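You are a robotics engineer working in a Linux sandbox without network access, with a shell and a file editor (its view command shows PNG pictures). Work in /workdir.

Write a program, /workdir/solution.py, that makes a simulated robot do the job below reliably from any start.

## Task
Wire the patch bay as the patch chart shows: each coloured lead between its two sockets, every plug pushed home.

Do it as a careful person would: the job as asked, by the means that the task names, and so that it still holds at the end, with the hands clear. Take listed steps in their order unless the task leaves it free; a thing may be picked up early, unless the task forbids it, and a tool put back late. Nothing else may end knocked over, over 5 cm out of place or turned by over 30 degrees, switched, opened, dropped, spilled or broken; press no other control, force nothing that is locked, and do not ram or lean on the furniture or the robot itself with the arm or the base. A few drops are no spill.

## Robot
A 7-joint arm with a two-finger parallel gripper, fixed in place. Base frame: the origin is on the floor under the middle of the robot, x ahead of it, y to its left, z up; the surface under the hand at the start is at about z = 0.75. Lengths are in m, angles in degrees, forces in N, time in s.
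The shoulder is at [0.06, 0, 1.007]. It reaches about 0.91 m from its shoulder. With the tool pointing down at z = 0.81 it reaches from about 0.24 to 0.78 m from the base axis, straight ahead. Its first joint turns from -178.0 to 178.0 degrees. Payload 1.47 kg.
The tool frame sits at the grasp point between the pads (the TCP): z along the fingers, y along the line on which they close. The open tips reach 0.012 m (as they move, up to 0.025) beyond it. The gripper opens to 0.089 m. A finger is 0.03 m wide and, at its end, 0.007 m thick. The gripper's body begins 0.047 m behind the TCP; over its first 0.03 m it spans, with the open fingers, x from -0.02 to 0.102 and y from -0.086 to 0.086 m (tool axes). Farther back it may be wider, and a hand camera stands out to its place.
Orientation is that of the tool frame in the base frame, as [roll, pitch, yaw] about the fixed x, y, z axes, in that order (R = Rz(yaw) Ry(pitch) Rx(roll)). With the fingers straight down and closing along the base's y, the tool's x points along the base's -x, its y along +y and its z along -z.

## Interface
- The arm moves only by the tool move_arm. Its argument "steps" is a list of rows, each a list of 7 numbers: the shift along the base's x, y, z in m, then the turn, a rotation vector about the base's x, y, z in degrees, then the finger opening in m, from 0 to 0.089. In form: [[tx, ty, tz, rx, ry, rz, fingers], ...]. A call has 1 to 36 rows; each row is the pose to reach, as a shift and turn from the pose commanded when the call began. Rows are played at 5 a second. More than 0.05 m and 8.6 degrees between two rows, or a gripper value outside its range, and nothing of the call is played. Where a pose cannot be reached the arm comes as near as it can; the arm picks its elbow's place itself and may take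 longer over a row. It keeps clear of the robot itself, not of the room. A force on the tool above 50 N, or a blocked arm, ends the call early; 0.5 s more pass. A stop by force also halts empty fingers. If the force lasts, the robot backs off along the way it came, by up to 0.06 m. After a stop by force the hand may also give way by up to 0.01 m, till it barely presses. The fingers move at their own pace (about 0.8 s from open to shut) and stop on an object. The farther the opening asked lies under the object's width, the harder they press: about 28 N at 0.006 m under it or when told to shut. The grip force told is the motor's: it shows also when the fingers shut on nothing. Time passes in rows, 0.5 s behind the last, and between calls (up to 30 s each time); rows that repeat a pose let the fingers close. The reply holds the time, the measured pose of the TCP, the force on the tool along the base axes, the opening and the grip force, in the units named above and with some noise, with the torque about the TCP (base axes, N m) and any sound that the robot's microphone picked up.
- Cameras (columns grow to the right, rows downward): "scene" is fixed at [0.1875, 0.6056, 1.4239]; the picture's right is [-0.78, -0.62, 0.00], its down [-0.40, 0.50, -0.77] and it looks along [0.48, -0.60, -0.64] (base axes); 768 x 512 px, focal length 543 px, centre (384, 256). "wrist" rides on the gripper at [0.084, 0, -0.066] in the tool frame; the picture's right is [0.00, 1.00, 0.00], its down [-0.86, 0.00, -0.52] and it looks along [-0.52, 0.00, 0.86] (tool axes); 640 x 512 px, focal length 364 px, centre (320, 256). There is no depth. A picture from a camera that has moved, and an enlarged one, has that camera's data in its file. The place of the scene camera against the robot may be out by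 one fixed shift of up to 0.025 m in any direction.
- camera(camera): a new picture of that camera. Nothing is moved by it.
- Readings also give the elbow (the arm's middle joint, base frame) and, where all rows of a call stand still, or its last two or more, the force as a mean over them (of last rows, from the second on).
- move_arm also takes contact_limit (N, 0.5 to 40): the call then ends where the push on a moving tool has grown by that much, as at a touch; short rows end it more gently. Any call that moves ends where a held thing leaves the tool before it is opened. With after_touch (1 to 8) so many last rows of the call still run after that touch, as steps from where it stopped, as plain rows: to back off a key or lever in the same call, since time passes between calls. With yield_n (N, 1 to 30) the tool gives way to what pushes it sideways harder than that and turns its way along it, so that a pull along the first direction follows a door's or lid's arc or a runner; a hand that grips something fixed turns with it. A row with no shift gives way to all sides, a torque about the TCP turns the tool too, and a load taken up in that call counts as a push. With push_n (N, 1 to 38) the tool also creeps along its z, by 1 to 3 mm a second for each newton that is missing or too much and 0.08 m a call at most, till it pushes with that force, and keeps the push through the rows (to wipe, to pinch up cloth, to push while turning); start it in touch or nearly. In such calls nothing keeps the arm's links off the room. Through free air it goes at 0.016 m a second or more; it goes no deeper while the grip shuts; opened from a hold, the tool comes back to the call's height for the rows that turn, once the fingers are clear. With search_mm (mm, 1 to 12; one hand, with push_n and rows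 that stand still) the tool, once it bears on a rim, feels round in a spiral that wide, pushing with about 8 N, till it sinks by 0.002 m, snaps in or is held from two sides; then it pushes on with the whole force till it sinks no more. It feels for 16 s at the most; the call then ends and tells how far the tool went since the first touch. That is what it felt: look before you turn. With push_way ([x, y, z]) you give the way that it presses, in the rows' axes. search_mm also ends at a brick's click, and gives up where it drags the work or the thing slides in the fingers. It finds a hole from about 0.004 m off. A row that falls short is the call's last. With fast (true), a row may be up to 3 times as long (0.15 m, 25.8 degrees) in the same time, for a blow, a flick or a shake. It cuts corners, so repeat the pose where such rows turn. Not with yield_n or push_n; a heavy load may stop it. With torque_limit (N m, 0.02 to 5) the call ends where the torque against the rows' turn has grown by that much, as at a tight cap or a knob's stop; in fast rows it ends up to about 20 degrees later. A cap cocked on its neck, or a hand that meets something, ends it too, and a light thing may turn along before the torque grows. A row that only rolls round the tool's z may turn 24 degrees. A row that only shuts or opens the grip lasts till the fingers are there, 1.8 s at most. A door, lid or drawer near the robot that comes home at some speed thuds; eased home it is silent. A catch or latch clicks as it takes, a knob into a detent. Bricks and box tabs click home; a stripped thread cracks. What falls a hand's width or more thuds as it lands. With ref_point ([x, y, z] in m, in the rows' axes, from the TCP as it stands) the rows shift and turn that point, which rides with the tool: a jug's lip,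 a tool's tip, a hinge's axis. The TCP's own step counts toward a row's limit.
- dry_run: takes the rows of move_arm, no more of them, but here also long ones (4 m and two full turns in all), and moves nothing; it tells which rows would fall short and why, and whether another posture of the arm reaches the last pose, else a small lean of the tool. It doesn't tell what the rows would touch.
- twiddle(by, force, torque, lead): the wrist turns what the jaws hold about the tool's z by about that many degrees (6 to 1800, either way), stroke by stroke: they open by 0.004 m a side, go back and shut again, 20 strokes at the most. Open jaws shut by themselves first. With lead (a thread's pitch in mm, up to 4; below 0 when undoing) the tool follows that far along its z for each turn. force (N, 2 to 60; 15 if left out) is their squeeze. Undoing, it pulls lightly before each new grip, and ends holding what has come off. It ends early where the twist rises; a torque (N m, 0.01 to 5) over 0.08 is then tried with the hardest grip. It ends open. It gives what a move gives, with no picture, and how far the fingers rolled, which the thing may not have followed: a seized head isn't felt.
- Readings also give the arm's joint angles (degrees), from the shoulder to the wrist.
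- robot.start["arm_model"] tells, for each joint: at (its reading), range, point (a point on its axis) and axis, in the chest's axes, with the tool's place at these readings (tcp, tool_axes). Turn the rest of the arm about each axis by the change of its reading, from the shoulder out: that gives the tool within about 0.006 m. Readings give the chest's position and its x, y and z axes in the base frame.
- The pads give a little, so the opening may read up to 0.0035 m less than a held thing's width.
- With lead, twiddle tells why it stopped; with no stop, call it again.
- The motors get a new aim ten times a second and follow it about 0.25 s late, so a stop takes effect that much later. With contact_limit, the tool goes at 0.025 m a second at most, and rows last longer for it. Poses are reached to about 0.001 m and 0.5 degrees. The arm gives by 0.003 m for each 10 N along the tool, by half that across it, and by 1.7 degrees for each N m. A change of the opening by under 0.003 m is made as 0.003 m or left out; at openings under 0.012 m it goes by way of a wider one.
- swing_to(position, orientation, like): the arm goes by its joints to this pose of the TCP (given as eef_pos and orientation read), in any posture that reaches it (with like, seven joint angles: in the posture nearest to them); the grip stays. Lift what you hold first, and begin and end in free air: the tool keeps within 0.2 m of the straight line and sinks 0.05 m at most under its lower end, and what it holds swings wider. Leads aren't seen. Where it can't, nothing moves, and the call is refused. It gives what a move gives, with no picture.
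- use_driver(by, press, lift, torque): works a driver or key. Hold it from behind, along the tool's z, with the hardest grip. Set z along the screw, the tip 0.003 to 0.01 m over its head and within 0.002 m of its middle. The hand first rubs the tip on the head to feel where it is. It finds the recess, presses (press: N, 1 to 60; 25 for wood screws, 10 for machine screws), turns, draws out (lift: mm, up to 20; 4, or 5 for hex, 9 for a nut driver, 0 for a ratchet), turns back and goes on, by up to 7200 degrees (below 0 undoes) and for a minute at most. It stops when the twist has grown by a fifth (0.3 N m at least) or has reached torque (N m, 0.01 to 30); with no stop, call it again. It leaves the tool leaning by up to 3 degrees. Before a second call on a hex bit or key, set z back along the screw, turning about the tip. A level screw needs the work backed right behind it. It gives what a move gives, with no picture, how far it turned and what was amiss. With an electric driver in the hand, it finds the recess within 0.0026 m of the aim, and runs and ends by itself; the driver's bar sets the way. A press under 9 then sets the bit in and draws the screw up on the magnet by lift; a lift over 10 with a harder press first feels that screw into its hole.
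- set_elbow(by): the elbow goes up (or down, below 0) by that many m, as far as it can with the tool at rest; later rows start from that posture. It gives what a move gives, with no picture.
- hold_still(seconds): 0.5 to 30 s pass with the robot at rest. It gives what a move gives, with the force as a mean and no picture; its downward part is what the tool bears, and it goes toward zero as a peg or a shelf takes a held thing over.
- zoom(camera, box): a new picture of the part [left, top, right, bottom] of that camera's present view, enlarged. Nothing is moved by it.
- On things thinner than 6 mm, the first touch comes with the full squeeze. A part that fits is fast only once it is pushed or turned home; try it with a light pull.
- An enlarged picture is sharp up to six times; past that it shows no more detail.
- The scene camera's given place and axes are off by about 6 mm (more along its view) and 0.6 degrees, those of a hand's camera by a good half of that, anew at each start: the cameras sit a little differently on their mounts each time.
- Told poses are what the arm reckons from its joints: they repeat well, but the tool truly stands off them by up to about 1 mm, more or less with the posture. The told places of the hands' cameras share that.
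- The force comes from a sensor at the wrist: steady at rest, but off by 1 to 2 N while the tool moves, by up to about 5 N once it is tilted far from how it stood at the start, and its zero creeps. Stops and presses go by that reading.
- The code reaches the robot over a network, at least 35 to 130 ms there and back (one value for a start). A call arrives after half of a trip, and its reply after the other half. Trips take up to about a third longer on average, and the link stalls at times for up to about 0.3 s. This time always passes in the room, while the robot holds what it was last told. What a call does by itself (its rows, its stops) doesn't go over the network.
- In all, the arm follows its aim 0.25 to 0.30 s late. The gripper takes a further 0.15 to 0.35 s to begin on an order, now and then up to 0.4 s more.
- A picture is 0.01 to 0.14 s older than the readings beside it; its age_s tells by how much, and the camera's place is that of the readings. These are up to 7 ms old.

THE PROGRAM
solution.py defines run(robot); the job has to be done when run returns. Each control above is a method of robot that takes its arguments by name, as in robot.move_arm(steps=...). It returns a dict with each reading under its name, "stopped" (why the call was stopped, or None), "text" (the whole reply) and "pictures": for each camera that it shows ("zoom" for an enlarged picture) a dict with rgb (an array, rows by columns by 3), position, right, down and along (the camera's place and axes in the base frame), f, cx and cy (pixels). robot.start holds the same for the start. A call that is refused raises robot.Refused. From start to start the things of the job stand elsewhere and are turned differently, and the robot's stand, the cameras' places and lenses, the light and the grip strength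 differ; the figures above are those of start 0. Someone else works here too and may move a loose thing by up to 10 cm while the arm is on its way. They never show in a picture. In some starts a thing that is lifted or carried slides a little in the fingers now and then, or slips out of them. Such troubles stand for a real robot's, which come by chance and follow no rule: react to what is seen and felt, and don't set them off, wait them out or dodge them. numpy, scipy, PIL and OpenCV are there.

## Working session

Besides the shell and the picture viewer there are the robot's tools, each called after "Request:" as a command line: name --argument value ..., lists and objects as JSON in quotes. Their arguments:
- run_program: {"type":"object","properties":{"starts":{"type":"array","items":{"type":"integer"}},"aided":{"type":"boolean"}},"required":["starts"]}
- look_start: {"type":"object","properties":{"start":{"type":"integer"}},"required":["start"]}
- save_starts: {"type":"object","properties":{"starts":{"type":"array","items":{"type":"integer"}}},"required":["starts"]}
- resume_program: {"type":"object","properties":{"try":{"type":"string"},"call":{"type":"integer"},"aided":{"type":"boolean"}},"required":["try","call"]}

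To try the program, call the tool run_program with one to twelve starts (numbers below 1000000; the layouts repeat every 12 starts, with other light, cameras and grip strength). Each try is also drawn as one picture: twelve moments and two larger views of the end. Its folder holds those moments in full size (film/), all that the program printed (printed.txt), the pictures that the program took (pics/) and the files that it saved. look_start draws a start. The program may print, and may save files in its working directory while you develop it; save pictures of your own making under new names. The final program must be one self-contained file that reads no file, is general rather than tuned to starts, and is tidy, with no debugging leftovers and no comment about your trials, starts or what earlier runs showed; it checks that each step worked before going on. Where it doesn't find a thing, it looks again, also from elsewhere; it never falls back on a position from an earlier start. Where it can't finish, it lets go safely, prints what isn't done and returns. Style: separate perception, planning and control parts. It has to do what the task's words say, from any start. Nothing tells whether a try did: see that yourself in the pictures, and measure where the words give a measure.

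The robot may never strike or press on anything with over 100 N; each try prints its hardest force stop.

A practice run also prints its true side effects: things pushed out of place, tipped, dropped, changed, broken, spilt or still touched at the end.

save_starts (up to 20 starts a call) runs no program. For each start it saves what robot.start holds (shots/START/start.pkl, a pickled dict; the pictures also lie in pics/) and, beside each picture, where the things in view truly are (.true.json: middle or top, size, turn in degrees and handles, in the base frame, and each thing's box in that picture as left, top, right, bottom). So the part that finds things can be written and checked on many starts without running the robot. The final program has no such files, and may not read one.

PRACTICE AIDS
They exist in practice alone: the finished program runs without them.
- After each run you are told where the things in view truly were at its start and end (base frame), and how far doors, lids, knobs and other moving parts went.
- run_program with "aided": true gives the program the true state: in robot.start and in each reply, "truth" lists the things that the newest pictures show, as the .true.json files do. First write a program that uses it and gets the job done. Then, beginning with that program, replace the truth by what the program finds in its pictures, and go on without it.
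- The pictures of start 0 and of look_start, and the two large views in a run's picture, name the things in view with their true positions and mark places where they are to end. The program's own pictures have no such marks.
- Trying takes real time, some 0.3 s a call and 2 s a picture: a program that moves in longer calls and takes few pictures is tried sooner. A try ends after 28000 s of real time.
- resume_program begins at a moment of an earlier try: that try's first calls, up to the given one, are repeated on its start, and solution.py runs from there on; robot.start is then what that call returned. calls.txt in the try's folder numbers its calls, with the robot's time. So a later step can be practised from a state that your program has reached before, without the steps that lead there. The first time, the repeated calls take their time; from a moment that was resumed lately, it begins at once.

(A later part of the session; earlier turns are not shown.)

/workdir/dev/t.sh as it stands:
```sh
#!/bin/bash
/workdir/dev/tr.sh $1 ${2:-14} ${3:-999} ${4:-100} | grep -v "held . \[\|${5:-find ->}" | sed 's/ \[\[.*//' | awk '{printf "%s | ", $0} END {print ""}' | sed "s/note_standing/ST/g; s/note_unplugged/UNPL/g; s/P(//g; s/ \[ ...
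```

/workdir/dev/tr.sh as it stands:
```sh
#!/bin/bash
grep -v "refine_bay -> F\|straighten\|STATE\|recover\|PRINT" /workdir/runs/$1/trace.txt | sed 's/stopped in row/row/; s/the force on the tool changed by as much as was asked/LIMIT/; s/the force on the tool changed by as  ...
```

```bash
cd /workdir && cat src/h_job.py | head -420
```

```text
# ---------------------------------------------------------------------------
# Control: looking round
# ---------------------------------------------------------------------------

CALIBRATION_VIEWS = [(0.34, 0, 50), (0.28, -70, 45), (0.28, -70, 10), (0.24, 0, 20), (0.26, 130, -5), (0.28, 70, 35)]
INSPECTION_VIEWS = [(0.3, -62, 52, 12), (0.3, -35, 47, 16), (0.3, 35, 47, 16), (0.3, 62, 52, 12)]


class Scout:
    """Moves the empty hand about and keeps the picture of the room up to date."""

    def __init__(self, arm):
        self.arm = arm
        self.room = Room()
        self.patches, self.paper = [], None
        self.bay_disturbed = False

    def travel(self, goal, rest=0):
        self.arm.move(*self.room.judge().route(self.arm.pose, goal, opening=max(self.arm.opening, JUST_OPEN)), rest=rest)

    def go_home(self):
        try:
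            self.travel(HOME)
        except OutOfReach:
            with suppress(OutOfReach):
                self.travel(Pose(HOME.position, *self.arm.pose.angles))
            self.arm.straighten(HOME)
        if self.arm.contorted:
            self.arm.straighten(HOME)

    def look_from(self, pose, opening=WIDE_OPEN):
        self.travel(within_reach(pose), rest=2)
        self.arm.grip(opening)
        return self.arm.look()

    def sights(self, pictures, patch):
        return [Sight(picture, patch.rgb, self.paper) for picture in pictures]

    def find_bay(self):
        """Look for the bay from high above the table, then from the side."""
        room, self.bay_disturbed = self.room, False
        for y in (0, -0.2, 0.2):
            self.arm.move(Pose(np.array([0.5, y, 1.12]), 0.0, 35.0), rest=2)
            self.arm.grip(WIDE_OPEN)
            picture = self.arm.look()
            bay = follow_bay(picture, room.bay, room.free)
            if bay and picture.contains(picture.project(bay.to_base(1.3 * SOCKETS))).all():
                room.bay = bay
                return
        room.bay = room.bay or needed(locate_bay(self.arm.look_at_scene(), room.free), "the bay is nowhere to be seen")

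    def study_bay(self):
        """Find the bay, and calibrate the hand camera on its sockets."""
        self.arm.move(HOME)
        self.arm.straighten(HOME)
        self.find_bay()
        pictures = [self.look_from(viewing(self.room.bay.origin, *view)) for view in CALIBRATION_VIEWS]
        result = calibrate(pictures, locate_bay(pictures[0], self.room.free) or self.room.bay)
        self.arm.mount, self.room.bay = needed(result, "the pictures of the bay do not agree")

    def study_chart(self):
        for side, distance in [(0, 0.48), (0.15, 0.52), (-0.15, 0.52), (0, 0.42)]:
            picture = self.look_from(viewing(np.array([0.86, self.room.bay.origin[1] + side, 0.85]), distance, 60 * side, 70, 10))
            chart = locate_chart(picture)
            result = chart and read_chart(picture, chart)
            if result:
                self.patches, self.paper = result
                self.room.chart, self.room.loose = chart, {patch: [] for patch in self.patches}
                return
        raise Setback("the chart cannot be read")

    def loose_plugs(self, patch, pictures):
        standing = [Plug(self.room.bay.sockets[socket], -UP) for socket in patch.sockets if socket in self.room.filled]
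        eye = pictures[0].origin
        return [plug for plug in find_plugs(self.sights(pictures, patch))
                if self.room.distances(plug.at(np.array([-0.03, 0, 0.028]))).min() > -0.003
                and all(norm(np.cross(other.middle - eye, unit(plug.middle - eye))) > 0.015 for other in standing)]

    def look_over(self, spot):
        """Look down on a spot and note the loose plugs round it; gives those that show, by patch."""
        room, seen = self.room, {}
        if self.arm.contorted or self.bay_disturbed:
            self.go_home()
        if self.bay_disturbed:
            self.find_bay()
        picture = self.look_from(plan_overview(room, spot, self.arm.pose))
        bay = follow_bay(picture, room.bay, room.free)
        if bay and norm(bay.sockets - room.bay.sockets).max() > 0.01:
            self.find_bay()
        for patch in self.patches:
            count = len(room.empty(patch))
            seen[patch] = self.loose_plugs(patch, [picture])[:count] if count else []
            unseen = [plug for plug in room.loose[patch] if all(norm(plug.middle - new.middle) > 0.025 for new in seen[patch])]
            unseen.sort(key=lambda plug: -norm(plug.middle - spot))
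            room.loose[patch] = (seen[patch] + unseen)[:count]
        return seen

    def find(self, patch):
        """The lead's loose plugs, freshly seen: first where they should be, then all over the table."""
        hints, count = [plug.middle for plug in self.room.loose[patch]], len(self.room.empty(patch))
        centre = np.mean(hints or SWEEP, 0)
        found = []
        for spot in [centre] + hints[:2 * (len(hints) > 1)] + sorted(SWEEP, key=lambda spot: norm(spot - centre)):
            seen = self.look_over(spot)[patch]
            found = seen + [plug for plug in found if all(norm((plug.middle - new.middle)[:2]) > 0.025 for new in seen)]
            if len(found) >= count:
                break
        self.room.loose[patch] = found[:count]
        return found[:count]

    def inspect(self):
        """Check from several sides which sockets have their plugs; tells whether anything was not as noted."""
        room = self.room
        self.go_home()
        self.find_bay()
        pictures, self.arm.heard_pop = [], False
        for view in INSPECTION_VIEWS:
            pictures.append(self.look_from(viewing(room.bay.origin, *view)))
            self.go_home()
        bare = [socket for picture in pictures for socket in sight_sockets(picture, room.bay, 0.004)[0]]
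        before = set(room.filled), set(room.home)
        for patch in self.patches:
            sights = self.sights(pictures, patch)
            for socket in patch.sockets:
                height = standing_height(sights, room.bay.sockets[socket])
                if height is None and bare.count(socket) > 1:
                    room.note_unplugged(socket)
                elif height is not None and socket not in bare and (height > 0.0025 or socket not in room.filled):
                    room.note_standing(socket, patch, height)
        return before != (set(room.filled), set(room.home))


# ---------------------------------------------------------------------------
# Control: handling leads and plugs
# ---------------------------------------------------------------------------

HELD_PLUG_BOX = [220, 180, 420, 510]
ENTER_FORCE, PUSH_HOME_FORCE, MOST_PULL = 11.0, 23.0, 22.0


class Hand:
    """Picks plugs up, lays leads out and plugs them in. `held` is the plug in the fingers, in the tool frame."""

    def __init__(self, scout):
        self.scout, self.arm, self.room = scout, scout.arm, scout.room
        self.patch, self.held, self.came_from = None, None, None
        self.snagged, self.freed = set(), set()
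        self.sweeps = itertools.cycle((20, 90, 160, 55, -20, 125))

    def close_in(self, patch, plug, plan):
        """Bring the fingers just short of the grasp that `plan` gives, following the plug if it shifts; gives plug and grasp."""
        arm, scout = self.arm, self.scout
        poses = plan_close_looks(self.room, needed(plan(plug), "no room to grasp the plug"))
        arm.grip(ROUND_PLUG)
        pictures = [scout.look_from(pose, ROUND_PLUG) for pose in poses]
        for _ in range(4):
            nearest = cheapest([(norm(seen.middle - plug.middle), seen) for seen in scout.loose_plugs(patch, pictures)], 0.06)
            self.room.note_moved(patch, plug, needed(nearest, "the plug is not where it was"))
            plug, grasp = nearest, needed(plan(nearest), "no room to grasp the plug")
            pictures = [scout.look_from(grasp.backed(0.035), ROUND_PLUG)]
            if still_there(*scout.sights(pictures, patch), plug):
                return plug, grasp
        raise Setback("the plug keeps shifting")

    def shut_on(self, plug, grasp):
        arm = self.arm
        arm.move_until_touch(grasp, 0.007)
        arm.grip(0)
        if not arm.holds_barrel:
            raise Setback("the fingers missed the barrel")
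        held = plug.inside(arm.measured)
        self.held = Plug(held.front * [1, 0, 1], unit(held.way * [1, 0, 1]))

    def pick_up(self, patch, plug, plan):
        plug, grasp = self.close_in(patch, plug, plan)
        self.shut_on(plug, grasp)
        self.room.note_moved(patch, plug, None)
        self.patch, self.came_from = patch, plug

    def regrip(self):
        """Change to the inserting grasp while the plug rests on the table; the loosened fingers keep it from springing away."""
        arm, plug = self.arm, self.held.outside(self.arm.measured)
        for _ in range(4):
            grasp = needed(plan_inserting_grasp(self.room, plug), "no room to change the grasp")
            arm.grip(LOOSE)
            arm.move(*plan_leaning_back(self.room, arm.pose, grasp), step=0.003, contact_limit=7)
            self.shut_on(plug, grasp)
            plug = self.check_hold(doubt=5)
            if fit_to_insert(self.held):
                return
        raise Setback("the plug does not come to lie right in the fingers")

    def let_go(self, opening, distance):
        """Open the fingers and draw them straight back, out of any loop of cord."""
        arm, self.held = self.arm, None
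        arm.grip(opening)
        for pose in arm.pose.backed(0.035), within_reach(arm.pose.backed(distance)):
            with suppress(OutOfReach):
                arm.move(pose, step=0.01, contact_limit=7)

    def leave(self):
        self.room.note_moved(self.patch, None, self.held.outside(self.arm.pose))
        self.let_go(ROUND_PLUG, 0.06)

    def put_down(self):
        """Rest the held plug in front of the bay if its other end is plugged in, else back where it was."""
        anchors = [socket for socket in self.patch.sockets if socket in self.room.filled]
        places = tethered_places(self.room.bay, anchors[0]) if anchors else [self.came_from]
        way, end = plan_putting_down(self.room, self.arm.pose, self.held, places)
        self.arm.move(*way, step=0.02, contact_limit=7)
        self.arm.move_until_touch(end, 0.015)

    def hoist(self, other_end):
        try:
            self.arm.move(*plan_hoisting(self.room, self.arm.pose, self.held, other_end), step=0.02, contact_limit=5)
        except Setback:
            if self.arm.holding:
                self.snagged.add(self.patch)
            raise

    def slide_out(self):
        """Draw the held lead along the table, out from between the cords of others that it would hook if lifted."""
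        start, way = self.arm.pose.shifted(0.006 * UP), heading(azimuth(self.came_from.way))
        with suppress(Setback):
            self.arm.move(start, plan_sweep(self.room, start, self.held, way, 0.16), step=0.02, contact_limit=4)

    def draw_out(self, entry):
        """Free a cord from under the bay by pulling it upwards."""
        arm, held = self.arm, self.held
        with suppress(OutOfReach):
            arm.move(*plan_drawing_out(arm.pose, held, entry), step=0.01, rest=2)
        slack = 0
        while slack < 2 or arm.pose.to_base(held.tail)[2] < TABLE_Z + HANG_HEIGHT:
            arm.move(pulled_on(arm.pose, held, arm.force), step=0.005, rest=2)
            slack = slack + 1 if arm.force[2] > -3.5 else 0
            if norm(arm.force) > MOST_PULL or norm(arm.pose.to_base(held.tail) - entry) > CORD_LENGTH + 0.25:
                raise Setback("the cord is stuck under the bay")

    def lay(self, plan_place, side):
        place = plan_place(self.room, self.patch, side)
        way, end = plan_laying(self.room, self.arm.pose, self.held, place, side)
        self.room.loose[self.patch], self.came_from = [partner(place, side)], place
        self.arm.move(*way[:-1], step=0.016)
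        self.arm.move(way[-1], step=0.02, contact_limit=5)
        self.arm.move_until_touch(end, 0.015)
        self.leave()

    def is_trapped(self, patch):
        """Whether the lead's cord seems to run under the bay."""
        margin = 0.03 if patch in self.snagged else -0.01
        return patch not in self.freed and any(cord_entry(self.room.bay, plug, margin) is not None for plug in self.room.loose[patch])

    def move_lead(self, patch, plug, plan_place):
        """Lift a lead by this plug and lay it where `plan_place` says."""
        room, trapped = self.room, self.is_trapped(patch)
        self.pick_up(patch, plug, lambda seen: plan_lifting_grasp(room, seen, best_pitch=30 if trapped else 10))
        entry, others = cord_entry(room.bay, self.came_from, 0.06), room.loose[patch]
        if trapped and entry is not None:
            self.scout.bay_disturbed = True
            self.draw_out(entry)
        elif crossed(room, patch, self.came_from):
            self.slide_out()
            self.hoist(self.arm.pose.position)
        else:
            self.hoist((others or [plug])[0].middle)
        self.freed.add(patch)
        self.lay(plan_place, inner_side(self.came_from, others))

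    def check_hold(self, in_socket=False, doubt=1):
        """Measure anew how the plug sits in the fingers; gives it in the base frame. In a socket it may be partly hidden."""
        held = measure_held(self.arm.look(HELD_PLUG_BOX), self.arm.measured, self.held, in_socket, doubt)
        if held is None and not in_socket:
            raise Setback("the plug does not show between the fingers")
        self.held = held or self.held
        return self.held.outside(self.arm.measured)

    def take_aim(self, socket):
        """Bring the tip just over the socket, going by pictures that show both; gives the place of the hole."""
        arm = self.arm
        for _ in range(3):
            bay = needed(refine_bay(arm.look(), self.room.bay), "the sockets are not where they were")
            plug, hole = self.check_hold(), bay.sockets[socket]
            settled = angle_between(plug.way, -UP) < 5 and norm((plug.tip - hole)[:2]) < 0.006
            if angle_between(self.held.way, UP) > 60:
                raise Setback("the plug has turned in the fingers")
            arm.move(aimed(self.held, hole + (0.003 if settled else 0.01) * UP, arm.pose.yaw), step=0.004, rest=3, contact_limit=8)
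            if settled:
                break
        return hole

    def clear_hole(self, hole):
        """Drag any cord away from the hole with the plug's tip, each time in another direction."""
        arm, way = self.arm, heading(self.room.bay.yaw + next(self.sweeps))
        over = aimed(self.held, hole + 0.0012 * UP, arm.pose.yaw)
        start, end = over.shifted(-0.014 * way), plan_sweep(self.room, over, self.held, way, 0.07)
        with suppress(Setback):
            arm.move(start.shifted(0.01 * UP), start, end, step=0.005, contact_limit=5)
        arm.move(arm.pose.shifted(0.03 * UP), over.shifted(0.03 * UP), over.shifted(0.01 * UP), step=0.005, rest=2, contact_limit=8)

    def enter(self, socket, obstructed=False):
        """Feel the held plug into the socket, far enough for it to stand by itself."""
        arm = self.arm
        for attempt in range(3):
            hole = self.take_aim(socket)
            if attempt or obstructed:
                self.clear_hole(hole)
                hole = self.take_aim(socket)
            above, zero = arm.pose, arm.force[2]
            arm.push_down(ENTER_FORCE + zero, 3, search_mm=4 + attempt)
            if 0.006 < above.position[2] - arm.pose.position[2] < 0.018:
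                arm.push_down(ENTER_FORCE + zero, 8, yield_n=1)
                arm.push_down(1 + zero, 5, yield_n=1)
            plug = self.check_hold(in_socket=True)
            if plug.tip[2] < hole[2] - 0.008 and norm((plug.tip - hole)[:2]) < 0.008:
                self.room.note_standing(socket, self.patch, plug.front[2] - hole[2])
                return hole
            arm.move(arm.pose.raised_to(above.position[2] + 0.005), above.shifted(0.01 * UP), step=0.004, rest=2, contact_limit=15)
        raise Setback("the plug does not enter the socket")

    def grasp_standing(self, socket, hole, lift=0.0):
        """Shut the fingers on the plug in the socket, or above its barrel; gives the force reading at rest."""
        arm, height = self.arm, self.room.standing[socket]
        self.patch, self.held = self.room.filled[socket], None
        arm.grip(JUST_OPEN)
        arm.move_until_touch(plan_pressing_grasp(self.room, hole, height + lift, arm.pose.yaw), 0.008, limit=7)
        arm.move(arm.pose, rest=2)
        zero = arm.force[2]
        arm.grip(0)
        if not arm.holding:
            self.room.note_unplugged(socket)
            raise Setback("the plug has fallen out of the socket")
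        self.held = Plug(hole + height * UP, -UP).inside(arm.measured)
        return zero

    def press_home(self, socket, hole):
        """Push the standing plug in: by its barrel and, if the fingers slide on that, by its shoulder."""
        arm = self.arm
        for lift, force in [(0, PUSH_HOME_FORCE), (0.03, PUSH_HOME_FORCE + 7)]:
            zero = self.grasp_standing(socket, hole, lift)
            snapped = arm.push_down(force + zero, 14, yield_n=1) or arm.push_down(force + zero + 5, 8, yield_n=1)
            arm.push_down(1 + zero, 8, yield_n=1)
            height = self.check_hold(in_socket=True).front[2] - hole[2]
            if height < (0.002 if snapped else 0.001):
                del self.room.standing[socket]
                break
            self.room.standing[socket] = height
            if height < 0.007:
                break
        self.let_go(JUST_OPEN, 0.2)

    def insert(self, socket):
        arm, room = self.arm, self.room
        arm.move(*plan_carry(room, socket, arm.pose, self.held), step=0.02, rest=1, contact_limit=7)
        hole = self.enter(socket)
        room.loose[self.patch] = tethered_places(room.bay, socket)[:len(room.empty(self.patch))]
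        self.press_home(socket, hole)

    def insert_first(self, patch, plug):
        self.arm.straighten(plan_poising(plug))
        self.pick_up(patch, plug, lambda seen: plan_inserting_grasp(self.room, seen))
        self.insert(patch.sockets[0])

    def insert_second(self, patch, plug):
        """A plug that can only be taken the wrong way round is merely laid better."""
        self.arm.straighten(plan_poising(plug))
        self.pick_up(patch, plug, lambda seen: plan_lifting_grasp(self.room, seen, tethered=True, best_pitch=-20))
        self.put_down()
        if self.held.way[0] < 0:
            return self.leave()
        self.regrip()
        return self.insert(patch.sockets[1])

    def approach(self, socket):
        """Bring the empty hand near the plug in a socket."""
        arm, room = self.arm, self.room
        grasp = plan_pressing_grasp(room, room.bay.sockets[socket], room.standing.setdefault(socket, 0.0), room.bay.yaw + 90)
        if norm(arm.pose.position - grasp.position) > 0.08:
            self.scout.go_home()
            arm.grip(JUST_OPEN)
            self.scout.travel(grasp.backed(0.08))

    def press_again(self, socket):
        self.approach(socket)
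        self.press_home(socket, self.room.bay.sockets[socket])

    def unplug(self, socket):
        arm, room = self.arm, self.room
        self.approach(socket)
        self.grasp_standing(socket, room.bay.sockets[socket])
        arm.move(arm.pose.shifted((0.04 - room.standing[socket]) * UP), step=0.002, rest=2, contact_limit=MOST_PULL)
        room.note_unplugged(socket)
        arm.heard_pop = False
        self.came_from = plan_lane(room, self.patch, LEFT)

    def reseat(self, socket):
        """Take out a plug that would not go home, clear its socket and put it in again."""
        self.unplug(socket)
        self.press_home(socket, self.enter(socket, obstructed=True))

    def recover(self):
        """Get the hand empty and clear after a setback."""
        arm = self.arm
        self.scout.bay_disturbed = True
        in_socket = self.patch and any(socket in self.room.standing for socket in self.patch.sockets)
        with suppress(Setback):
            if arm.holding and self.held and not in_socket:
                self.put_down()
        if self.held and not in_socket:
            self.room.note_moved(self.patch, None, lying(*arm.pose.to_base(self.held.middle)[:2], arm.pose.yaw))
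        with suppress(Setback):
            self.let_go(max(arm.opening, JUST_OPEN), 0.12)
        with suppress(Setback):
            arm.move(within_reach(arm.pose.raised_to(1.06)), contact_limit=MOST_PULL)
        with suppress(Setback):
            self.scout.go_home()


# ---------------------------------------------------------------------------
# Control: the job
# ---------------------------------------------------------------------------
```

```bash
cd /workdir && sed -n 420,520p src/h_job.py && cat src/g_arm.py
```

```text
# ---------------------------------------------------------------------------

MOST_SECONDS = 6500


class Job:
    def __init__(self, robot):
        self.scout = Scout(Arm(robot))
        self.hand, self.room = Hand(self.scout), self.scout.room
        self.parkings = []

    def attempt(self, step, *arguments):
        try:
            step(*arguments)
            return True
        except Setback as setback:
            print(f"Setback: {setback}.")
            self.hand.recover()
            return False

    def move_lead(self, patch, plugs, plan_place, tries):
        plugs = easiest_first(self.room, plugs)
        if not plugs:
            raise Setback("no plug of the lead can be reached")
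        self.hand.move_lead(patch, plugs[tries % len(plugs)], plan_place)

    def hinders(self, other, patch):
        """Whether another lead has to be moved before this one is wired."""
        if other is patch or len(self.room.empty(other)) < 2 or self.parkings.count(other) >= 4:
            return False
        return self.hand.is_trapped(other) or any(in_the_way(self.room.bay, patch.sockets[0], plug) for plug in self.room.loose[other])

    def park(self, other, patch):
        plugs = self.scout.find(other)
        if self.hinders(other, patch):
            self.parkings.append(other)
            self.move_lead(other, plugs, plan_parking, self.parkings.count(other) - 1)

    def advance(self, patch, tries):
        """Take the next step with a lead; `tries` counts the steps since a plug last went home or came out."""
        room, hand, (first, second) = self.room, self.hand, patch.sockets
        for socket in patch.sockets:
            if socket in room.standing:
                presses = 2 if room.standing[socket] > 0.007 else 1
                return hand.press_again(socket) if tries % 3 < presses else hand.reseat(socket)
        plugs, empty = self.scout.find(patch), room.empty(patch)
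        for other in 2 * self.scout.patches:
            if self.hinders(other, patch):
                self.attempt(self.park, other, patch)
                plugs = self.scout.find(patch)
        if len(plugs) < len(empty) and self.scout.inspect():
            return None
        if len(empty) == 2:
            plug = ready_plug(room, first, plugs, strictly=tries < 2) if tries % 5 < 4 else None
            return hand.insert_first(patch, plug) if plug else self.move_lead(patch, plugs, plan_lane, tries)
        if empty == [second] and plugs and tries < 5 and plan_lifting_grasp(room, plugs[0], tethered=True):
            return hand.insert_second(patch, plugs[0])
        hand.unplug(first if empty == [second] else second)
        hand.hoist(room.bay.sockets[empty[0]])
        return hand.lay(plan_lane, LEFT if empty == [second] else RIGHT)

    def wire(self, patch):
        tries = 0
        for _ in range(24):
            before = self.room.home
            if before.issuperset(patch.sockets) or self.scout.arm.reading["time_s"] > MOST_SECONDS:
                return
            self.attempt(self.advance, patch, tries)
            tries = tries + 1 if self.room.home == before else 0

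    def survey(self):
        for spot in SWEEP:
            self.scout.look_over(spot)

    def unfinished(self):
        return [patch for patch in work_order(self.scout.patches) if not self.room.home.issuperset(patch.sockets)]

    def work(self):
        for step in (self.scout.study_bay, self.scout.study_chart, self.survey):
            if not any(self.attempt(step) for _ in range(3)):
                print("Not done: no lead has been wired.")
                return
        for _ in range(5):
            for patch in self.unfinished():
                if not self.scout.arm.heard_pop:
                    self.wire(patch)
            self.attempt(self.scout.inspect)
            if not self.unfinished():
                break
        self.attempt(self.scout.travel, HOME)
        print("\n".join(f"Not done: {patch.name}." for patch in self.unfinished()) or "All leads are wired.")


def run(robot):
    Job(robot).work()
# ---------------------------------------------------------------------------
# Control: the arm
# ---------------------------------------------------------------------------

MOST_ROWS = 36


class Setback(Exception):
    """A step did not work out; the job recovers and tries again."""


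class OutOfReach(Setback):
    """The arm fell short of a pose."""


def needed(thing, complaint):
    """The thing, which must not be None."""
    if thing is None:
        raise Setback(complaint)
    return thing


class Arm:
    """Turns poses into rows, and keeps track of the pose last commanded."""

    def __init__(self, robot):
        self.robot, self.reading = robot, robot.start
        self.pose = Pose.read(self.reading, azimuth(self.reading["eef_pos"]) - self.reading["joint angles"][6])
        self.opening = WIDE_OPEN
        self.mount = np.zeros(6)
        self.heard_pop = False

    def heard(self, sound):
        return any(line.startswith("heard") and sound in line for line in self.reading["text"].splitlines())

    @property
    def measured(self):
        return Pose.read(self.reading, self.pose.yaw)

    @property
    def force(self):
        return np.array(self.reading.get("mean force") or self.reading["contact_force"])

    @property
    def holding(self):
        return self.opening == 0 and self.reading["grip_width"] > 0.0025

    @property
    def holds_barrel(self):
        return self.opening == 0 and 0.0115 < self.reading["grip_width"] < 0.0162

    def rows(self, way):
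        turns = [Rotation.from_matrix(pose.axes @ self.pose.axes.T).as_rotvec(degrees=True) for pose in way]
        return [np.r_[pose.position - self.pose.position, spin, self.opening].tolist() for pose, spin in zip(way, turns)]

    def play(self, way, **options):
        """One call; gives what cut it short, if anything did."""
        try:
            self.reading = self.robot.move_arm(steps=self.rows(way), **options)
        except self.robot.Refused as refusal:
            raise Setback(f"a move was refused ({refusal})") from refusal
        self.heard_pop |= self.heard("pop")
        trouble, fell_short = self.reading["stopped"], "out of reach" in self.reading["text"]
        self.pose = self.measured if trouble or fell_short or "push_n" in options or "yield_n" in options else way[-1]
        if fell_short:
            raise OutOfReach("a pose is out of reach")
        return trouble

    def move(self, *poses, step=0.04, rest=0, **options):
        way = densify([self.pose, *poses], step)
        way += way[-1:] * rest
        was_holding = self.holding
        while way:
            rows = way[:MOST_ROWS]
            trouble = self.play(rows, **options)
            if was_holding and not self.holding:
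                raise Setback("the plug slipped out of the fingers")
            if trouble and "left the tool" not in trouble:
                raise Setback(trouble.split(";")[0])
            gaps = [norm(pose.position - self.pose.position) + 0.1 * np.abs(pose.axes - self.pose.axes).max() for pose in rows]
            way = way[np.argmin(gaps) + 1:] or way[-1:] if trouble else way[MOST_ROWS:]

    def move_until_touch(self, goal, tolerance, limit=5):
        """Go slowly to a pose; a touch may end the move within the tolerance."""
        try:
            self.move(goal, step=0.0025, contact_limit=limit)
        except Setback:
            if norm(self.pose.position - goal.position) > tolerance:
                raise

    def grip(self, opening):
        if opening != self.opening:
            self.opening = opening
            self.play([self.pose] * 3)

    def push_down(self, force, rows, **options):
        """Push with a force; tells whether something snapped in."""
        self.play([self.pose] * rows, push_n=float(np.clip(force, 1, 38)), push_way=[0, 0, -1], **options)
        return self.heard("snap")

    def look(self, box=None):
        reply = self.robot.zoom(camera="wrist", box=box) if box else self.robot.camera(camera="wrist")
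        return Picture(reply["pictures"]["zoom" if box else "wrist"], self.mount)

    def look_at_scene(self):
        return Picture(self.robot.camera(camera="scene")["pictures"]["scene"])

    @property
    def contorted(self):
        joints = self.reading["joint angles"]
        return abs(joints[2]) > 45 or abs(joints[4]) > 100

    def swing(self, goal):
        """Go by the joints into the upright posture; tells whether that was possible."""
        bearing = azimuth(goal.position - SHOULDER)
        like = [bearing, -10, 0, 115, 0, 80, float(np.clip(bearing - goal.yaw, -170, 170))]
        try:
            self.reading = self.robot.swing_to(position=goal.position.tolist(), like=like,
                                               orientation=wrap(np.array([goal.roll + 180, -goal.pitch, goal.yaw])).tolist())
        except self.robot.Refused:
            return False
        self.heard_pop |= self.heard("pop")
        self.pose = Pose.read(self.reading, goal.yaw)
        return True

    def straighten(self, goal):
        """Go to a pose with the elbow up and the wrist the right way round. The hand swings out, so this needs free air."""
        for way in ([goal], [HOME], [HOME.shifted(0.1 * UP), goal]):
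            if self.swing(goal):
                return
            with suppress(self.robot.Refused):
                self.reading = self.robot.set_elbow(by=0.2)
            with suppress(OutOfReach):
                self.move(*way)
```

```bash
cd /workdir && dev/t.sh 031_start93 14 130 150; grep STATE runs/031_start93/trace.txt | cut -c1-100 | head -20
```

```text
#15 move_lead red [0.445 0.053 0.764] az150 dr-13 | #18 draw_out [0.547 -0.008 0.756] | #19 find_bay | #22 move_lead yellow [0.423 -0.431 0.760] az167 dr-4 | #27 move_lead blue [0.444 -0.248 0.756] az-158 dr0 | #30 draw_out [0.531 -0.213 0.756] | #31 find_bay | #33 move_lead blue [0.307 -0.263 0.756] az-148 dr0 | #38 insert_first blue [0.438 -0.163 0.756] az90 dr-0 | #44 ST 6 blue 0.011 | #45 HEIGHT 6 0.4 | #47 insert_second blue [0.418 -0.322 0.756] az-98 dr-0 | #52 insert_second blue [0.345 -0.272 0.756] az180 dr0 | #57 insert_second blue [0.342 -0.268 0.756] az178 dr-0 | #62 insert_second blue [0.342 -0.267 0.756] az178 dr0 | #67 insert_second blue [0.344 -0.265 0.756] az175 dr0 | #72 unplug 6 | #72 UNPL 6 | #74 move_lead blue [0.274 -0.356 0.756] az-84 dr0 | #79 move_lead blue [0.427 -0.167 0.756] az123 dr0 | #84 insert_first blue [0.428 -0.167 0.756] az124 dr-0 | #90 ST 6 blue 0.011 | #91 HEIGHT 6 0.2 | #93 insert_second blue [0.462 -0.267 0.756] az-156 dr-0 | #99 SETBACK the plug keeps shifting [insert_second, pick_up, close_in] | #100 find_bay | #102 insert_second blue [0.454 -0.201 0.756] az-168 dr-0 | #107 insert_second blue [0.486 -0.122 0.756] az129 dr-0 | #110 SETBACK row 5: LIMIT [insert_second, regrip, move] | #111 find_bay | #113 insert_second blue [0.413 -0.236 0.756] az157 dr-0 | #117 REGRIP 3 [9.2 -3.6 11.8] 14.9 s45 k-13 | #117 SETBACK the fingers missed the barrel [insert_second, regrip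, shut_on] | #118 find_bay | #120 insert_second blue [0.378 -0.261 0.756] az-178 dr0 | #125 unplug 6 | #125 UNPL 6 | #127 move_lead blue [0.309 -0.179 0.756] az127 dr-0 | 
#13 STATE 35
#14 STATE 39
#21 STATE 86
#31 STATE 148
#37 STATE 173
#46 STATE 205
#51 STATE 225
#56 STATE 245
#61 STATE 265
#66 STATE 285
#71 STATE 305
#73 STATE 325
#78 STATE 347
#83 STATE 369
#92 STATE 401
#100 STATE 424
#106 STATE 447
#111 STATE 471
#118 STATE 508
#124 STATE 531
```

```bash
cd /workdir && python3 dev/snaps.py 3 600 031_93:46,47,51,52,56,57; cat dev/snaps.py | head -40; cat dev/trace.py | head -120
```

```text
exec(open('/workdir/dev/lib.py').read())
# usage: snaps.py cols width run:tag[:from-to]|run:i,j ...
cols=int(sys.argv[1]); w=int(sys.argv[2]); ims=[]
for a in sys.argv[3:]:
    run,sel,*rng=a.split(':'); run=run.replace('_','_start'); M=pics(run,lazy=True)
    idx=[int(x)%len(M) for x in sel.split(',')] if sel[-1].isdigit() else [i for i,m in enumerate(M) if m['tag'].startswith(sel)]
    if rng: lo,hi=map(int,rng[0].split('-')); idx=[i for i in idx if lo<=i<=hi]
    for i in idx:
        im=cv2.imread(M[i]['file'])[...,::-1]; im=cv2.resize(im,(w,int(w*im.shape[0]/im.shape[1])),interpolation=cv2.INTER_AREA)
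        im=(255*(im/255.)**0.75).astype(np.uint8)
        cv2.putText(im,f"{run.split('start')[1]}:{i}",(4,16),0,0.55,(0,255,255),2); ims.append(im)
save('v',tile(ims,cols))


# ---- dev tracing ----
import builtins as _b, traceback as _tb
np.set_printoptions(suppress=True, precision=4, linewidth=200)
_T = open('trace.txt', 'w')
_NAMES = {0: 'red', 1: 'yellow', 3: 'green', 4: 'purple', 5: 'white', 6: 'blue'}
def _fmt(v):
    if isinstance(v, Patch): return _NAMES[v.sockets[0]]
    if isinstance(v, Plug): return f"P({v.front.round(4)} az{azimuth(v.way):.0f} dr{v.droop:.0f} {'' if v.support is None else v.support.round(2)})"
    if isinstance(v, Pose): return f"H({v.position.round(3)} {v.yaw:.0f} {v.pitch:.0f})"
    if isinstance(v, Frame): return f"F({v.origin.round(4)} {v.yaw:.1f})"
    if isinstance(v, (list, tuple)): return '[' + ' '.join(_fmt(x) for x in v[:2]) + ']'
    if isinstance(v, (float, np.floating)): return f'{v:.4f}'
    if isinstance(v, (int, str, np.ndarray, np.integer, np.bool_)) or v is None: return str(v)
    return '.'
def _t(*a): _b.print(f'#{len(SPY.meta)-1}', *a, file=_T, flush=True); _b.print('--', *a, file=SPY.log, flush=True)
def _wrap(owner, name, before=True):
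    f = owner[name] if isinstance(owner, dict) else getattr(owner, name)
    def g(*a, **k):
        if before: _t(name, *(_fmt(x) for x in a if _fmt(x) != '.'))
        r = f(*a, **k)
        if r is not None or not before: _t('  ', name, '->', _fmt(r))
        return r
    owner.__setitem__(name, g) if isinstance(owner, dict) else setattr(owner, name, g)
for _n in ('move_lead', 'draw_out', 'slide_out', 'insert_first', 'insert_second', 'recover', 'reseat', 'unplug', 'clear_hole'): _wrap(Hand, _n)
for _n in ('find_bay', 'inspect'): _wrap(Scout, _n)
_wrap(Arm, 'straighten'); _wrap(Scout, 'find', False); _wrap(Room, 'note_standing'); _wrap(Room, 'note_unplugged')
for _n in ('standing_height', 'refine_bay'): _wrap(globals(), _n, False)
_mh = measure_held
def measure_held(picture, pose, expected, in_socket=False, doubt=1):
    marks = 3 - in_socket; r = _mh(picture, pose, expected, in_socket, doubt); SPY.meta[-1].update(tag='held', expected=(expected.front, expected.way), marks=marks, doubt=doubt)
    _t('   held' if doubt == 1 else 'REGRIP', marks, None if r is None else f"{((r.middle - expected.middle) * 1000).round(1)} {angle_between(r.way, expected.way):.1f} s{angle_between(r.way, UP):.0f}" + f' k{r.way[1] * 57:.0f}' * bool(abs(r.way[1]) > 0.03)); return r
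def _snap(job, tag):
    c = SPY.start['pictures'].get('scene')
    if c is None: c = SPY.start['pictures']['scene'] = SPY.camera(camera='scene')['pictures']['scene']
    P = Picture(c); X = job.room.bay.to_base([-0.08, 0.03, 0.02]); u, v = P.project(X); h = min(P.f * 0.22 / P.depth(X), 255)
    u = np.clip(u, 1.5 * h, 768 - 1.5 * h); v = np.clip(v, h, 512 - h); SPY.tag = 'snap ' + tag
    SPY.zoom(camera='scene', box=[int(x) for x in (u - 1.5 * h, v - h, u + 1.5 * h, v + h)]); SPY.tag = ''
def _traced(name):
    f = getattr(Job, name)
    def g(job, patch, *a):
        SPY.extra = dict(mount=job.scout.arm.mount, colour=patch.rgb, paper=job.scout.paper, name=_fmt(patch), bay=(job.room.bay.origin, job.room.bay.axes), colours=[p.rgb for p in job.scout.patches])
        job.scout.arm.play([job.scout.arm.pose]); _keep(job)
        try: return f(job, patch, *a)
        except Setback as e: _t('SETBACK', e, [f.name for f in _tb.extract_tb(e.__traceback__) if f.name != 'g'][1:]); raise
        finally: _snap(job, _fmt(patch))
    setattr(Job, name, g)
_ph = Hand.press_home
def _press(hand, socket, hole):
    ch = hand.check_hold
    def c(**k):
        r = ch(**k); tr = [t['centre'][2] for t in SPY.truth or [] if t['name'].endswith('plug') and norm((np.array(t['centre']) - hole)[:2]) < 0.012]
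        _t('HEIGHT', socket, f'{(r.front[2] - hole[2]) * 1000:.1f}', *tr); return r
    hand.check_hold = c
    try: return _ph(hand, socket, hole)
    finally: del hand.check_hold
Hand.press_home = _press
import pickle as _pk, io as _io, base64 as _b64
class _P(_pk.Pickler):
    def persistent_id(s, o): return o.__name__ if isinstance(o, type) and o.__name__ in ('Room', 'Bay', 'Frame', 'Patch', 'Plug', 'Pose') else None
class _U(_pk.Unpickler):
    def persistent_load(s, n): return globals()[n]
STATES = []
def _keep(job):
    a = job.scout.arm; _t('STATE', SPY.n)
    _P(open(f'state{SPY.n}.pkl', 'wb')).dump((job.room, job.scout.patches, job.scout.paper, a.mount, a.pose, a.opening, {k: v for k, v in a.reading.items() if k != 'pictures'}))
_traced('advance'); _traced('park')
class _Enough(Exception): pass
_att = Job.attempt; _SETBACKS = []; MOST_SETBACKS = 8; MOST_TIME = 2200
def _attempt(job, *a):
    ok = _att(job, *a)
    if not ok: _SETBACKS.append(1)
    if len(_SETBACKS) >= MOST_SETBACKS or SPY.last['time_s'] > MOST_TIME: raise _Enough
    return ok
Job.attempt = _attempt
def print(*a, **k):
    if 'file' in k: return _b.print(*a, **k)
    _t('PRINT', *a) if a[0].startswith('Setback') else _b.print(*a)
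def run(robot):
    job = Job(robot)
    if STATES:
        a = job.scout.arm; st = min((_U(_io.BytesIO(_b64.b64decode(s))).load() for s in STATES), key=lambda s: norm(s[4].position - a.pose.position))
        job.room, job.scout.patches, job.scout.paper, a.mount, a.pose, a.opening, _ = st; job.scout.room = job.hand.room = job.room
        job.scout.study_bay = job.scout.study_chart = job.survey = lambda: None
    try: job.work()
    except _Enough: _b.print('cut short')
    _b.print(len(job.room.home), 'home', len(_SETBACKS), 'setbacks'); _t('END', len(job.room.home), 'home', len(_SETBACKS), 'setbacks', SPY.last['time_s'])
```

View /workdir/tmp/v.png

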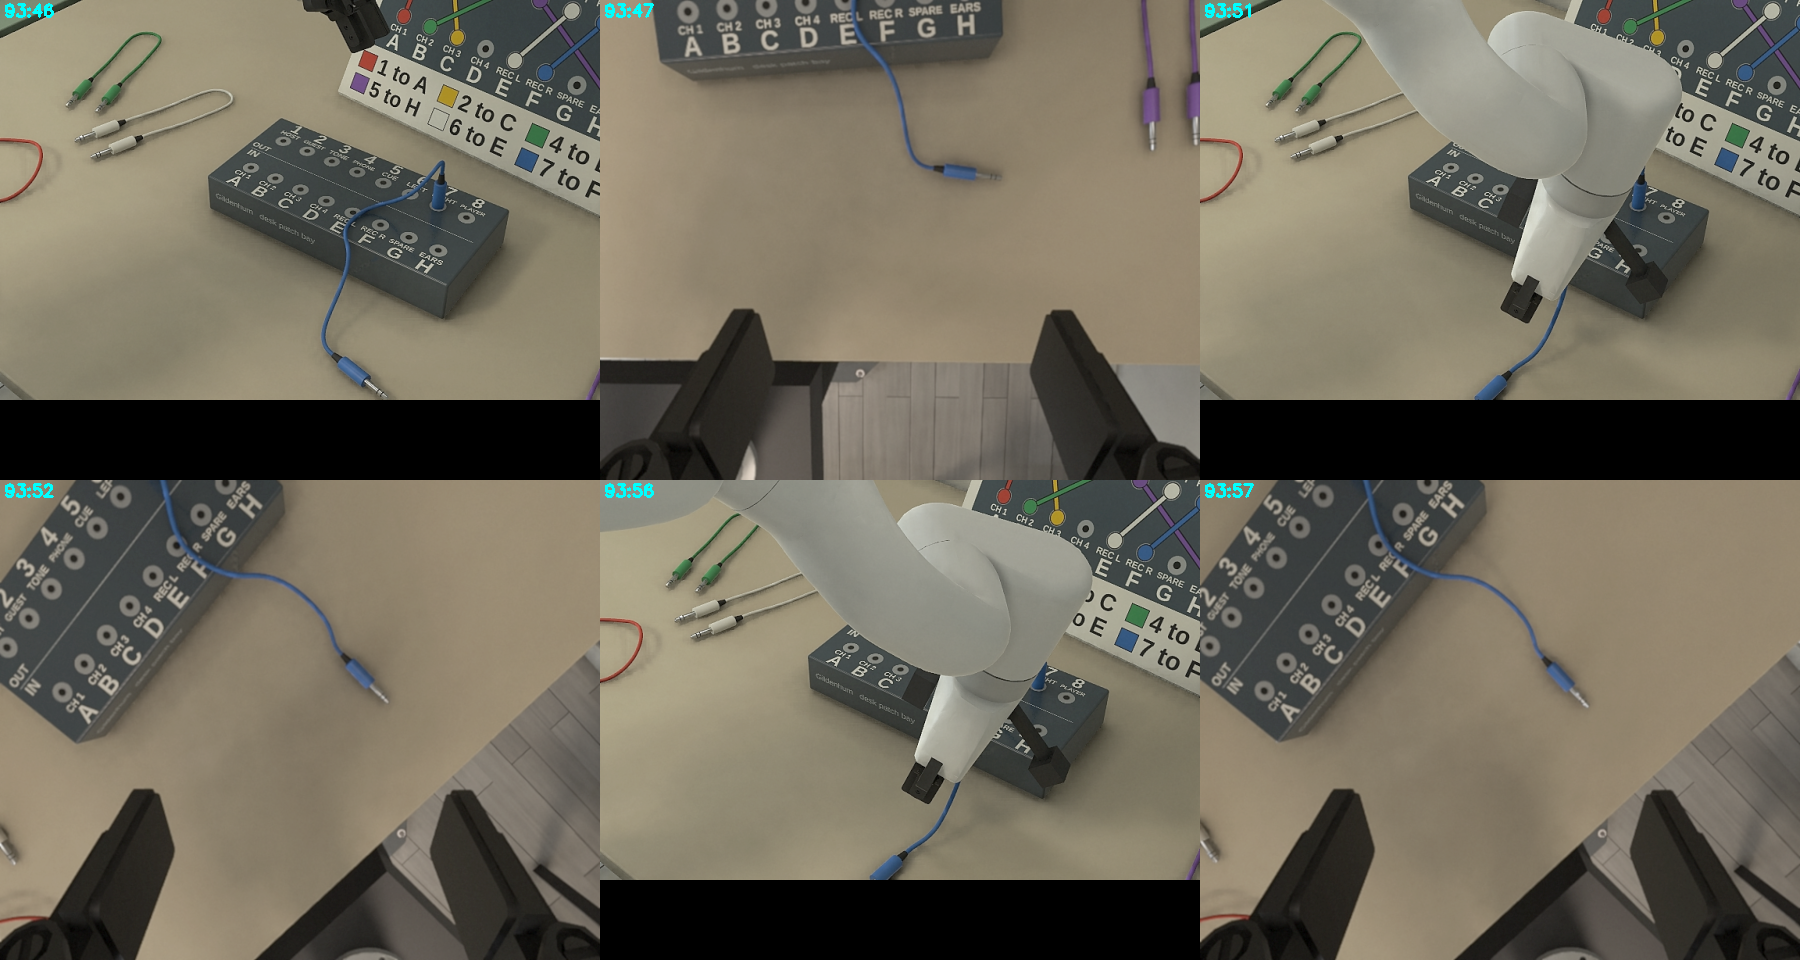

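```bash
cd /workdir && for r in runs/031_start*; do echo -n "$r: "; grep -h "insert_second" $r/trace.txt | grep -v SETBACK | sed -E 's/.*insert_second ([a-z]+).*az(-?[0-9]+) dr(-?[0-9]+).*/\1:\2/' | tr '\n' ' '; grep -m1 "refine_bay ->" $r/trace.txt | sed -E 's/.*\] //'; done; grep -h PRINT runs/031_start90/trace.txt; dev/t.sh 031_start90 0 30 150; cat src/e_room.py
```

```text
runs/031_start84: blue:114 white:138 purple:150 green:131 yellow:140 red:136 -6.6)
runs/031_start85: blue:123 white:127 purple:149 green:126 yellow:121 red:121 2.4)
runs/031_start86: blue:135 white:155 purple:161 green:124 yellow:151 red:156 11.5)
runs/031_start87: blue:136 white:163 purple:164 green:135 yellow:125 red:146 -4.8)
runs/031_start88: blue:115 white:139 purple:139 green:123 yellow:140 red:155 -6.0)
runs/031_start89: blue:126 white:129 purple:135 green:126 yellow:159 red:146 3.3)
runs/031_start90: blue:123 white:120 purple:129 green:137 yellow:144 red:125 0.1)
runs/031_start91: blue:144 white:125 purple:153 purple:143 green:133 yellow:126 red:125 -1.8)
runs/031_start92: blue:124 white:136 purple:132 purple:139 green:146 yellow:145 red:150 2.6)
runs/031_start93: blue:-98 blue:180 blue:178 blue:178 blue:175 blue:-156 blue:-168 blue:129 blue:157 blue:-178 white:148 purple:139 green:128 yellow:149 -0.0)
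runs/031_start94: blue:127 white:145 purple:150 green:145 yellow:160 red:152 3.7)
runs/031_start95: blue:123 white:138 purple:133 green:121 yellow:125 red:162 -2.5)
#10 PRINT Setback: the chart cannot be read.
#14 PRINT Setback: the chart cannot be read.
#18 find_bay | #26 move_lead blue [0.474 -0.269 0.756] az-178 dr0 | 
# ---------------------------------------------------------------------------
# Planning: room for the hand
# ---------------------------------------------------------------------------

SHOULDER = np.array([0.06, 0.0, 1.007])
CAMERA, CAMERA_TILT = np.array([0.084, 0.0, -0.066]), 31.2
WIDE_OPEN, ROUND_PLUG, JUST_OPEN, LOOSE = 0.089, 0.026, 0.021, 0.019
BAY_HALF = np.array([0.075, 0.159])
CORD_LENGTH = 0.33
HOME = Pose(np.array([0.44, 0.0, 1.08]), 0.0, 20.0)


@cache
def hand_points(opening):
    """Points all over the hand. Each part runs between two rectangles (x from, x to, y from, y to, z), in mm."""
    h = 500 * opening
    parts = [(5, (-16, 16, h, h + 7, 25), (-16, 16, h, h + 7, -17)),
             (6, (-9, 9, h + 13, h + 13, 14), (-9, 9, h + 13, h + 13, -17)),
             (9, (-15, 15, h, h + 18, -18), (-14, 14, h, min(h + 53, 86), -46)),
             (16, (-22, 22, 0, 52, -47), (-38, 38, 0, 50, -155)),
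             (25, (-40, 40, 0, 53, -170), (-40, 40, 0, 40, -190)),
             (40, (-55, 55, 0, 55, -220), (-65, 65, 0, 65, -290)),
             (12, (-56, -32, 0, 20, -83), (-56, -32, 0, 20, -122)),
             (9, (95, 102, 0, 13, -68), (77, 108, 0, 13, -82)),
             (9, (77, 108, 0, 13, -82), (90, 115, 0, 13, -100)),
             (9, (80, 88, 0, 6, -90), (32, 40, 0, 6, -130))]
    points = []
    for spacing, first, last in parts:
        def spaced(low, high):
            return np.linspace(low, high, int(np.ceil(np.max(np.abs(np.subtract(high, low))) / spacing)) + 1)

        for x0, x1, y0, y1, z in spaced(first, last):
            points += itertools.product(spaced(x0, x1), spaced(y0, y1), [z])
    return np.vstack([points, np.multiply(points, [1, -1, 1])]) / 1000


def box_distance(local, low, high):
    beyond = np.maximum(np.subtract(low, local), np.subtract(local, high))
    return norm(np.maximum(beyond, 0)) + np.minimum(beyond.max(-1), 0)


def overreach(pose):
    """By how much the pose lies outside the arm's comfortable range."""
    offset = pose.to_local(SHOULDER) + [0, 0, 0.247]
    wrist = np.hypot(np.hypot(*offset[:2]) - 0.076, offset[2])
    return max(wrist - 0.635, 0.19 - wrist, 0.0)


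def within_reach(pose):
    """The pose, drawn in towards the robot if need be."""
    poses = [pose.shifted(-back * heading(azimuth(pose.position))) for back in np.arange(0, 0.15, 0.01)]
    return cheapest([(overreach(option), option) for option in poses])


@dataclass
class Room:
    """What is known about the table: the bay, the chart, each lead's loose plugs, the lead in each socket,
    and how high those plugs stand that are in a socket but not home."""
    bay: Bay = None
    chart: Frame = None
    loose: dict = field(default_factory=dict)
    filled: dict = field(default_factory=dict)
    standing: dict = field(default_factory=dict)

    @property
    def home(self):
        return set(self.filled) - set(self.standing)

    @property
    def free(self):
        return [socket for socket in range(len(SOCKETS)) if socket not in self.filled]

    def empty(self, patch):
        return [socket for socket in patch.sockets if socket not in self.filled]

    def other_plugs(self, patch):
        return [plug for other, plugs in self.loose.items() if other is not patch for plug in plugs]

    def note_moved(self, patch, old, new):
        self.loose[patch] = [plug for plug in self.loose[patch] + [new] if plug is not old and plug is not None]

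    def note_standing(self, socket, patch, height):
        self.filled[socket], self.standing[socket] = patch, height

    def note_unplugged(self, socket):
        self.filled.pop(socket, None)
        self.standing.pop(socket, None)

    def floor(self, point):
        """The height of what a thing at this point lies on."""
        local = self.bay.to_local(point)
        return self.bay.origin[2] if np.all(np.abs(local[:2]) < BAY_HALF + 0.015) and local[2] > 0 else TABLE_Z

    def distances(self, points, top=0.0):
        """From each point to the chart or to the bay, taken as reaching up to `top` over its face."""
        boxes = [(self.bay, [*-BAY_HALF, -0.2], [*BAY_HALF, top]), (self.chart, [-0.008, -0.225, 0], [0.2, 0.225, 0.315])]
        return np.min([np.ones(len(points))] + [box_distance(frame.to_local(points), *box) for frame, *box in boxes if frame], 0)

    def cords(self, apart_from):
        """Points about where the cords of inserted plugs rise and arch."""
        points, share = [], np.linspace(0, 1, 25)[:, None]
        for patch in dict.fromkeys(self.filled.values()):
            plugs = [Plug(self.bay.sockets[socket], -UP) for socket in patch.sockets if socket in self.filled] + self.loose[patch]
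            start, end = plugs[0].tail, plugs[:2][-1].tail
            rise = 0.44 * np.sqrt(max(CORD_LENGTH ** 2 - 1.2 * norm(end - start) ** 2, 0))
            if all(norm(plug.middle - apart_from) > 0.013 for plug in plugs):
                points += list(start + (end - start) * np.sin(share * np.pi / 2) ** 2 + rise * np.sin(share * np.pi) * UP)
        return points

    def judge(self, apart_from=SHOULDER):
        """A judge of poses in the room as it is now, leaving out the plug at the given point.

        The stiff stub of cord over an inserted plug counts as part of the plug."""
        plugs = [(plug, 0.042) for plugs in self.loose.values() for plug in plugs]
        plugs += [(Plug(self.bay.sockets[socket], -UP), 0.078) for socket in self.filled]
        points = [point for plug, length in plugs if norm(plug.middle - apart_from) > 0.013 for point in plug.at(np.arange(-length, 0.027, 0.006))]
        on_bay = self.bay and 0 < apart_from[2] - self.bay.origin[2] < 0.015
        return Judge(self, points, self.cords(apart_from), -0.005 if on_bay else 0.0)


class Judge:
    """Rates poses of the hand: 0 is free, about 1 grazes something, more collides."""

    def __init__(self, room, plug_points, cord_points, bay_top):
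        self.room, self.bay_top = room, bay_top
        self.plugs, self.cords = (cKDTree(np.reshape(points, (-1, 3))) for points in (plug_points, cord_points))

    def cost(self, pose, opening=ROUND_PLUG, margin=0.01, held=None):
        local = hand_points(opening)
        points = pose.to_base(local if held is None else np.vstack([local, held.at(np.linspace(-0.03, 0.034, 9))]))
        plug_gap = self.plugs.query(points, distance_upper_bound=0.05)[0].min() - BARREL_RADIUS
        cord_gap = self.cords.query(points, distance_upper_bound=0.05)[0].min()
        gaps = np.array([self.room.distances(points, self.bay_top).min(), plug_gap])
        sunk = max(TABLE_Z - 0.001 - points[:, 2].min(), 0)
        return (np.maximum(1 - gaps / margin, 0) ** 2).sum() + 0.4 * ramp(cord_gap, 0.03, 0) + 300 * (sunk + overreach(pose))

    def way_cost(self, poses, **options):
        return max(self.cost(pose, **options) for pose in densify(poses, 0.025, 12))

    def route(self, start, goal, **options):
        """Waypoints through free air from one pose to another."""
        def inward(pose):
            return pose.shifted([min(0.42 - pose.position[0], 0), 0, 0])

        ways = [[goal], [start.raised_to(goal.position[2]), goal.raised_to(start.position[2]), goal]]
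        for z in (0.88, 0.96, 1.03, 1.1):
            first, last = start.raised_to(z), goal.raised_to(z)
            ways += [[first, last, goal], [inward(first), inward(last), goal], [first, inward(first), inward(last), last, goal]]
        unavoidable = max(self.cost(pose, margin=0.025, **options) for pose in (start, goal))
        costs = []
        for way in ways:
            costs.append(self.way_cost([start, *way], margin=0.025, **options))
            if costs[-1] <= unavoidable + 0.1:
                return way
        return ways[int(np.argmin(costs))]
```

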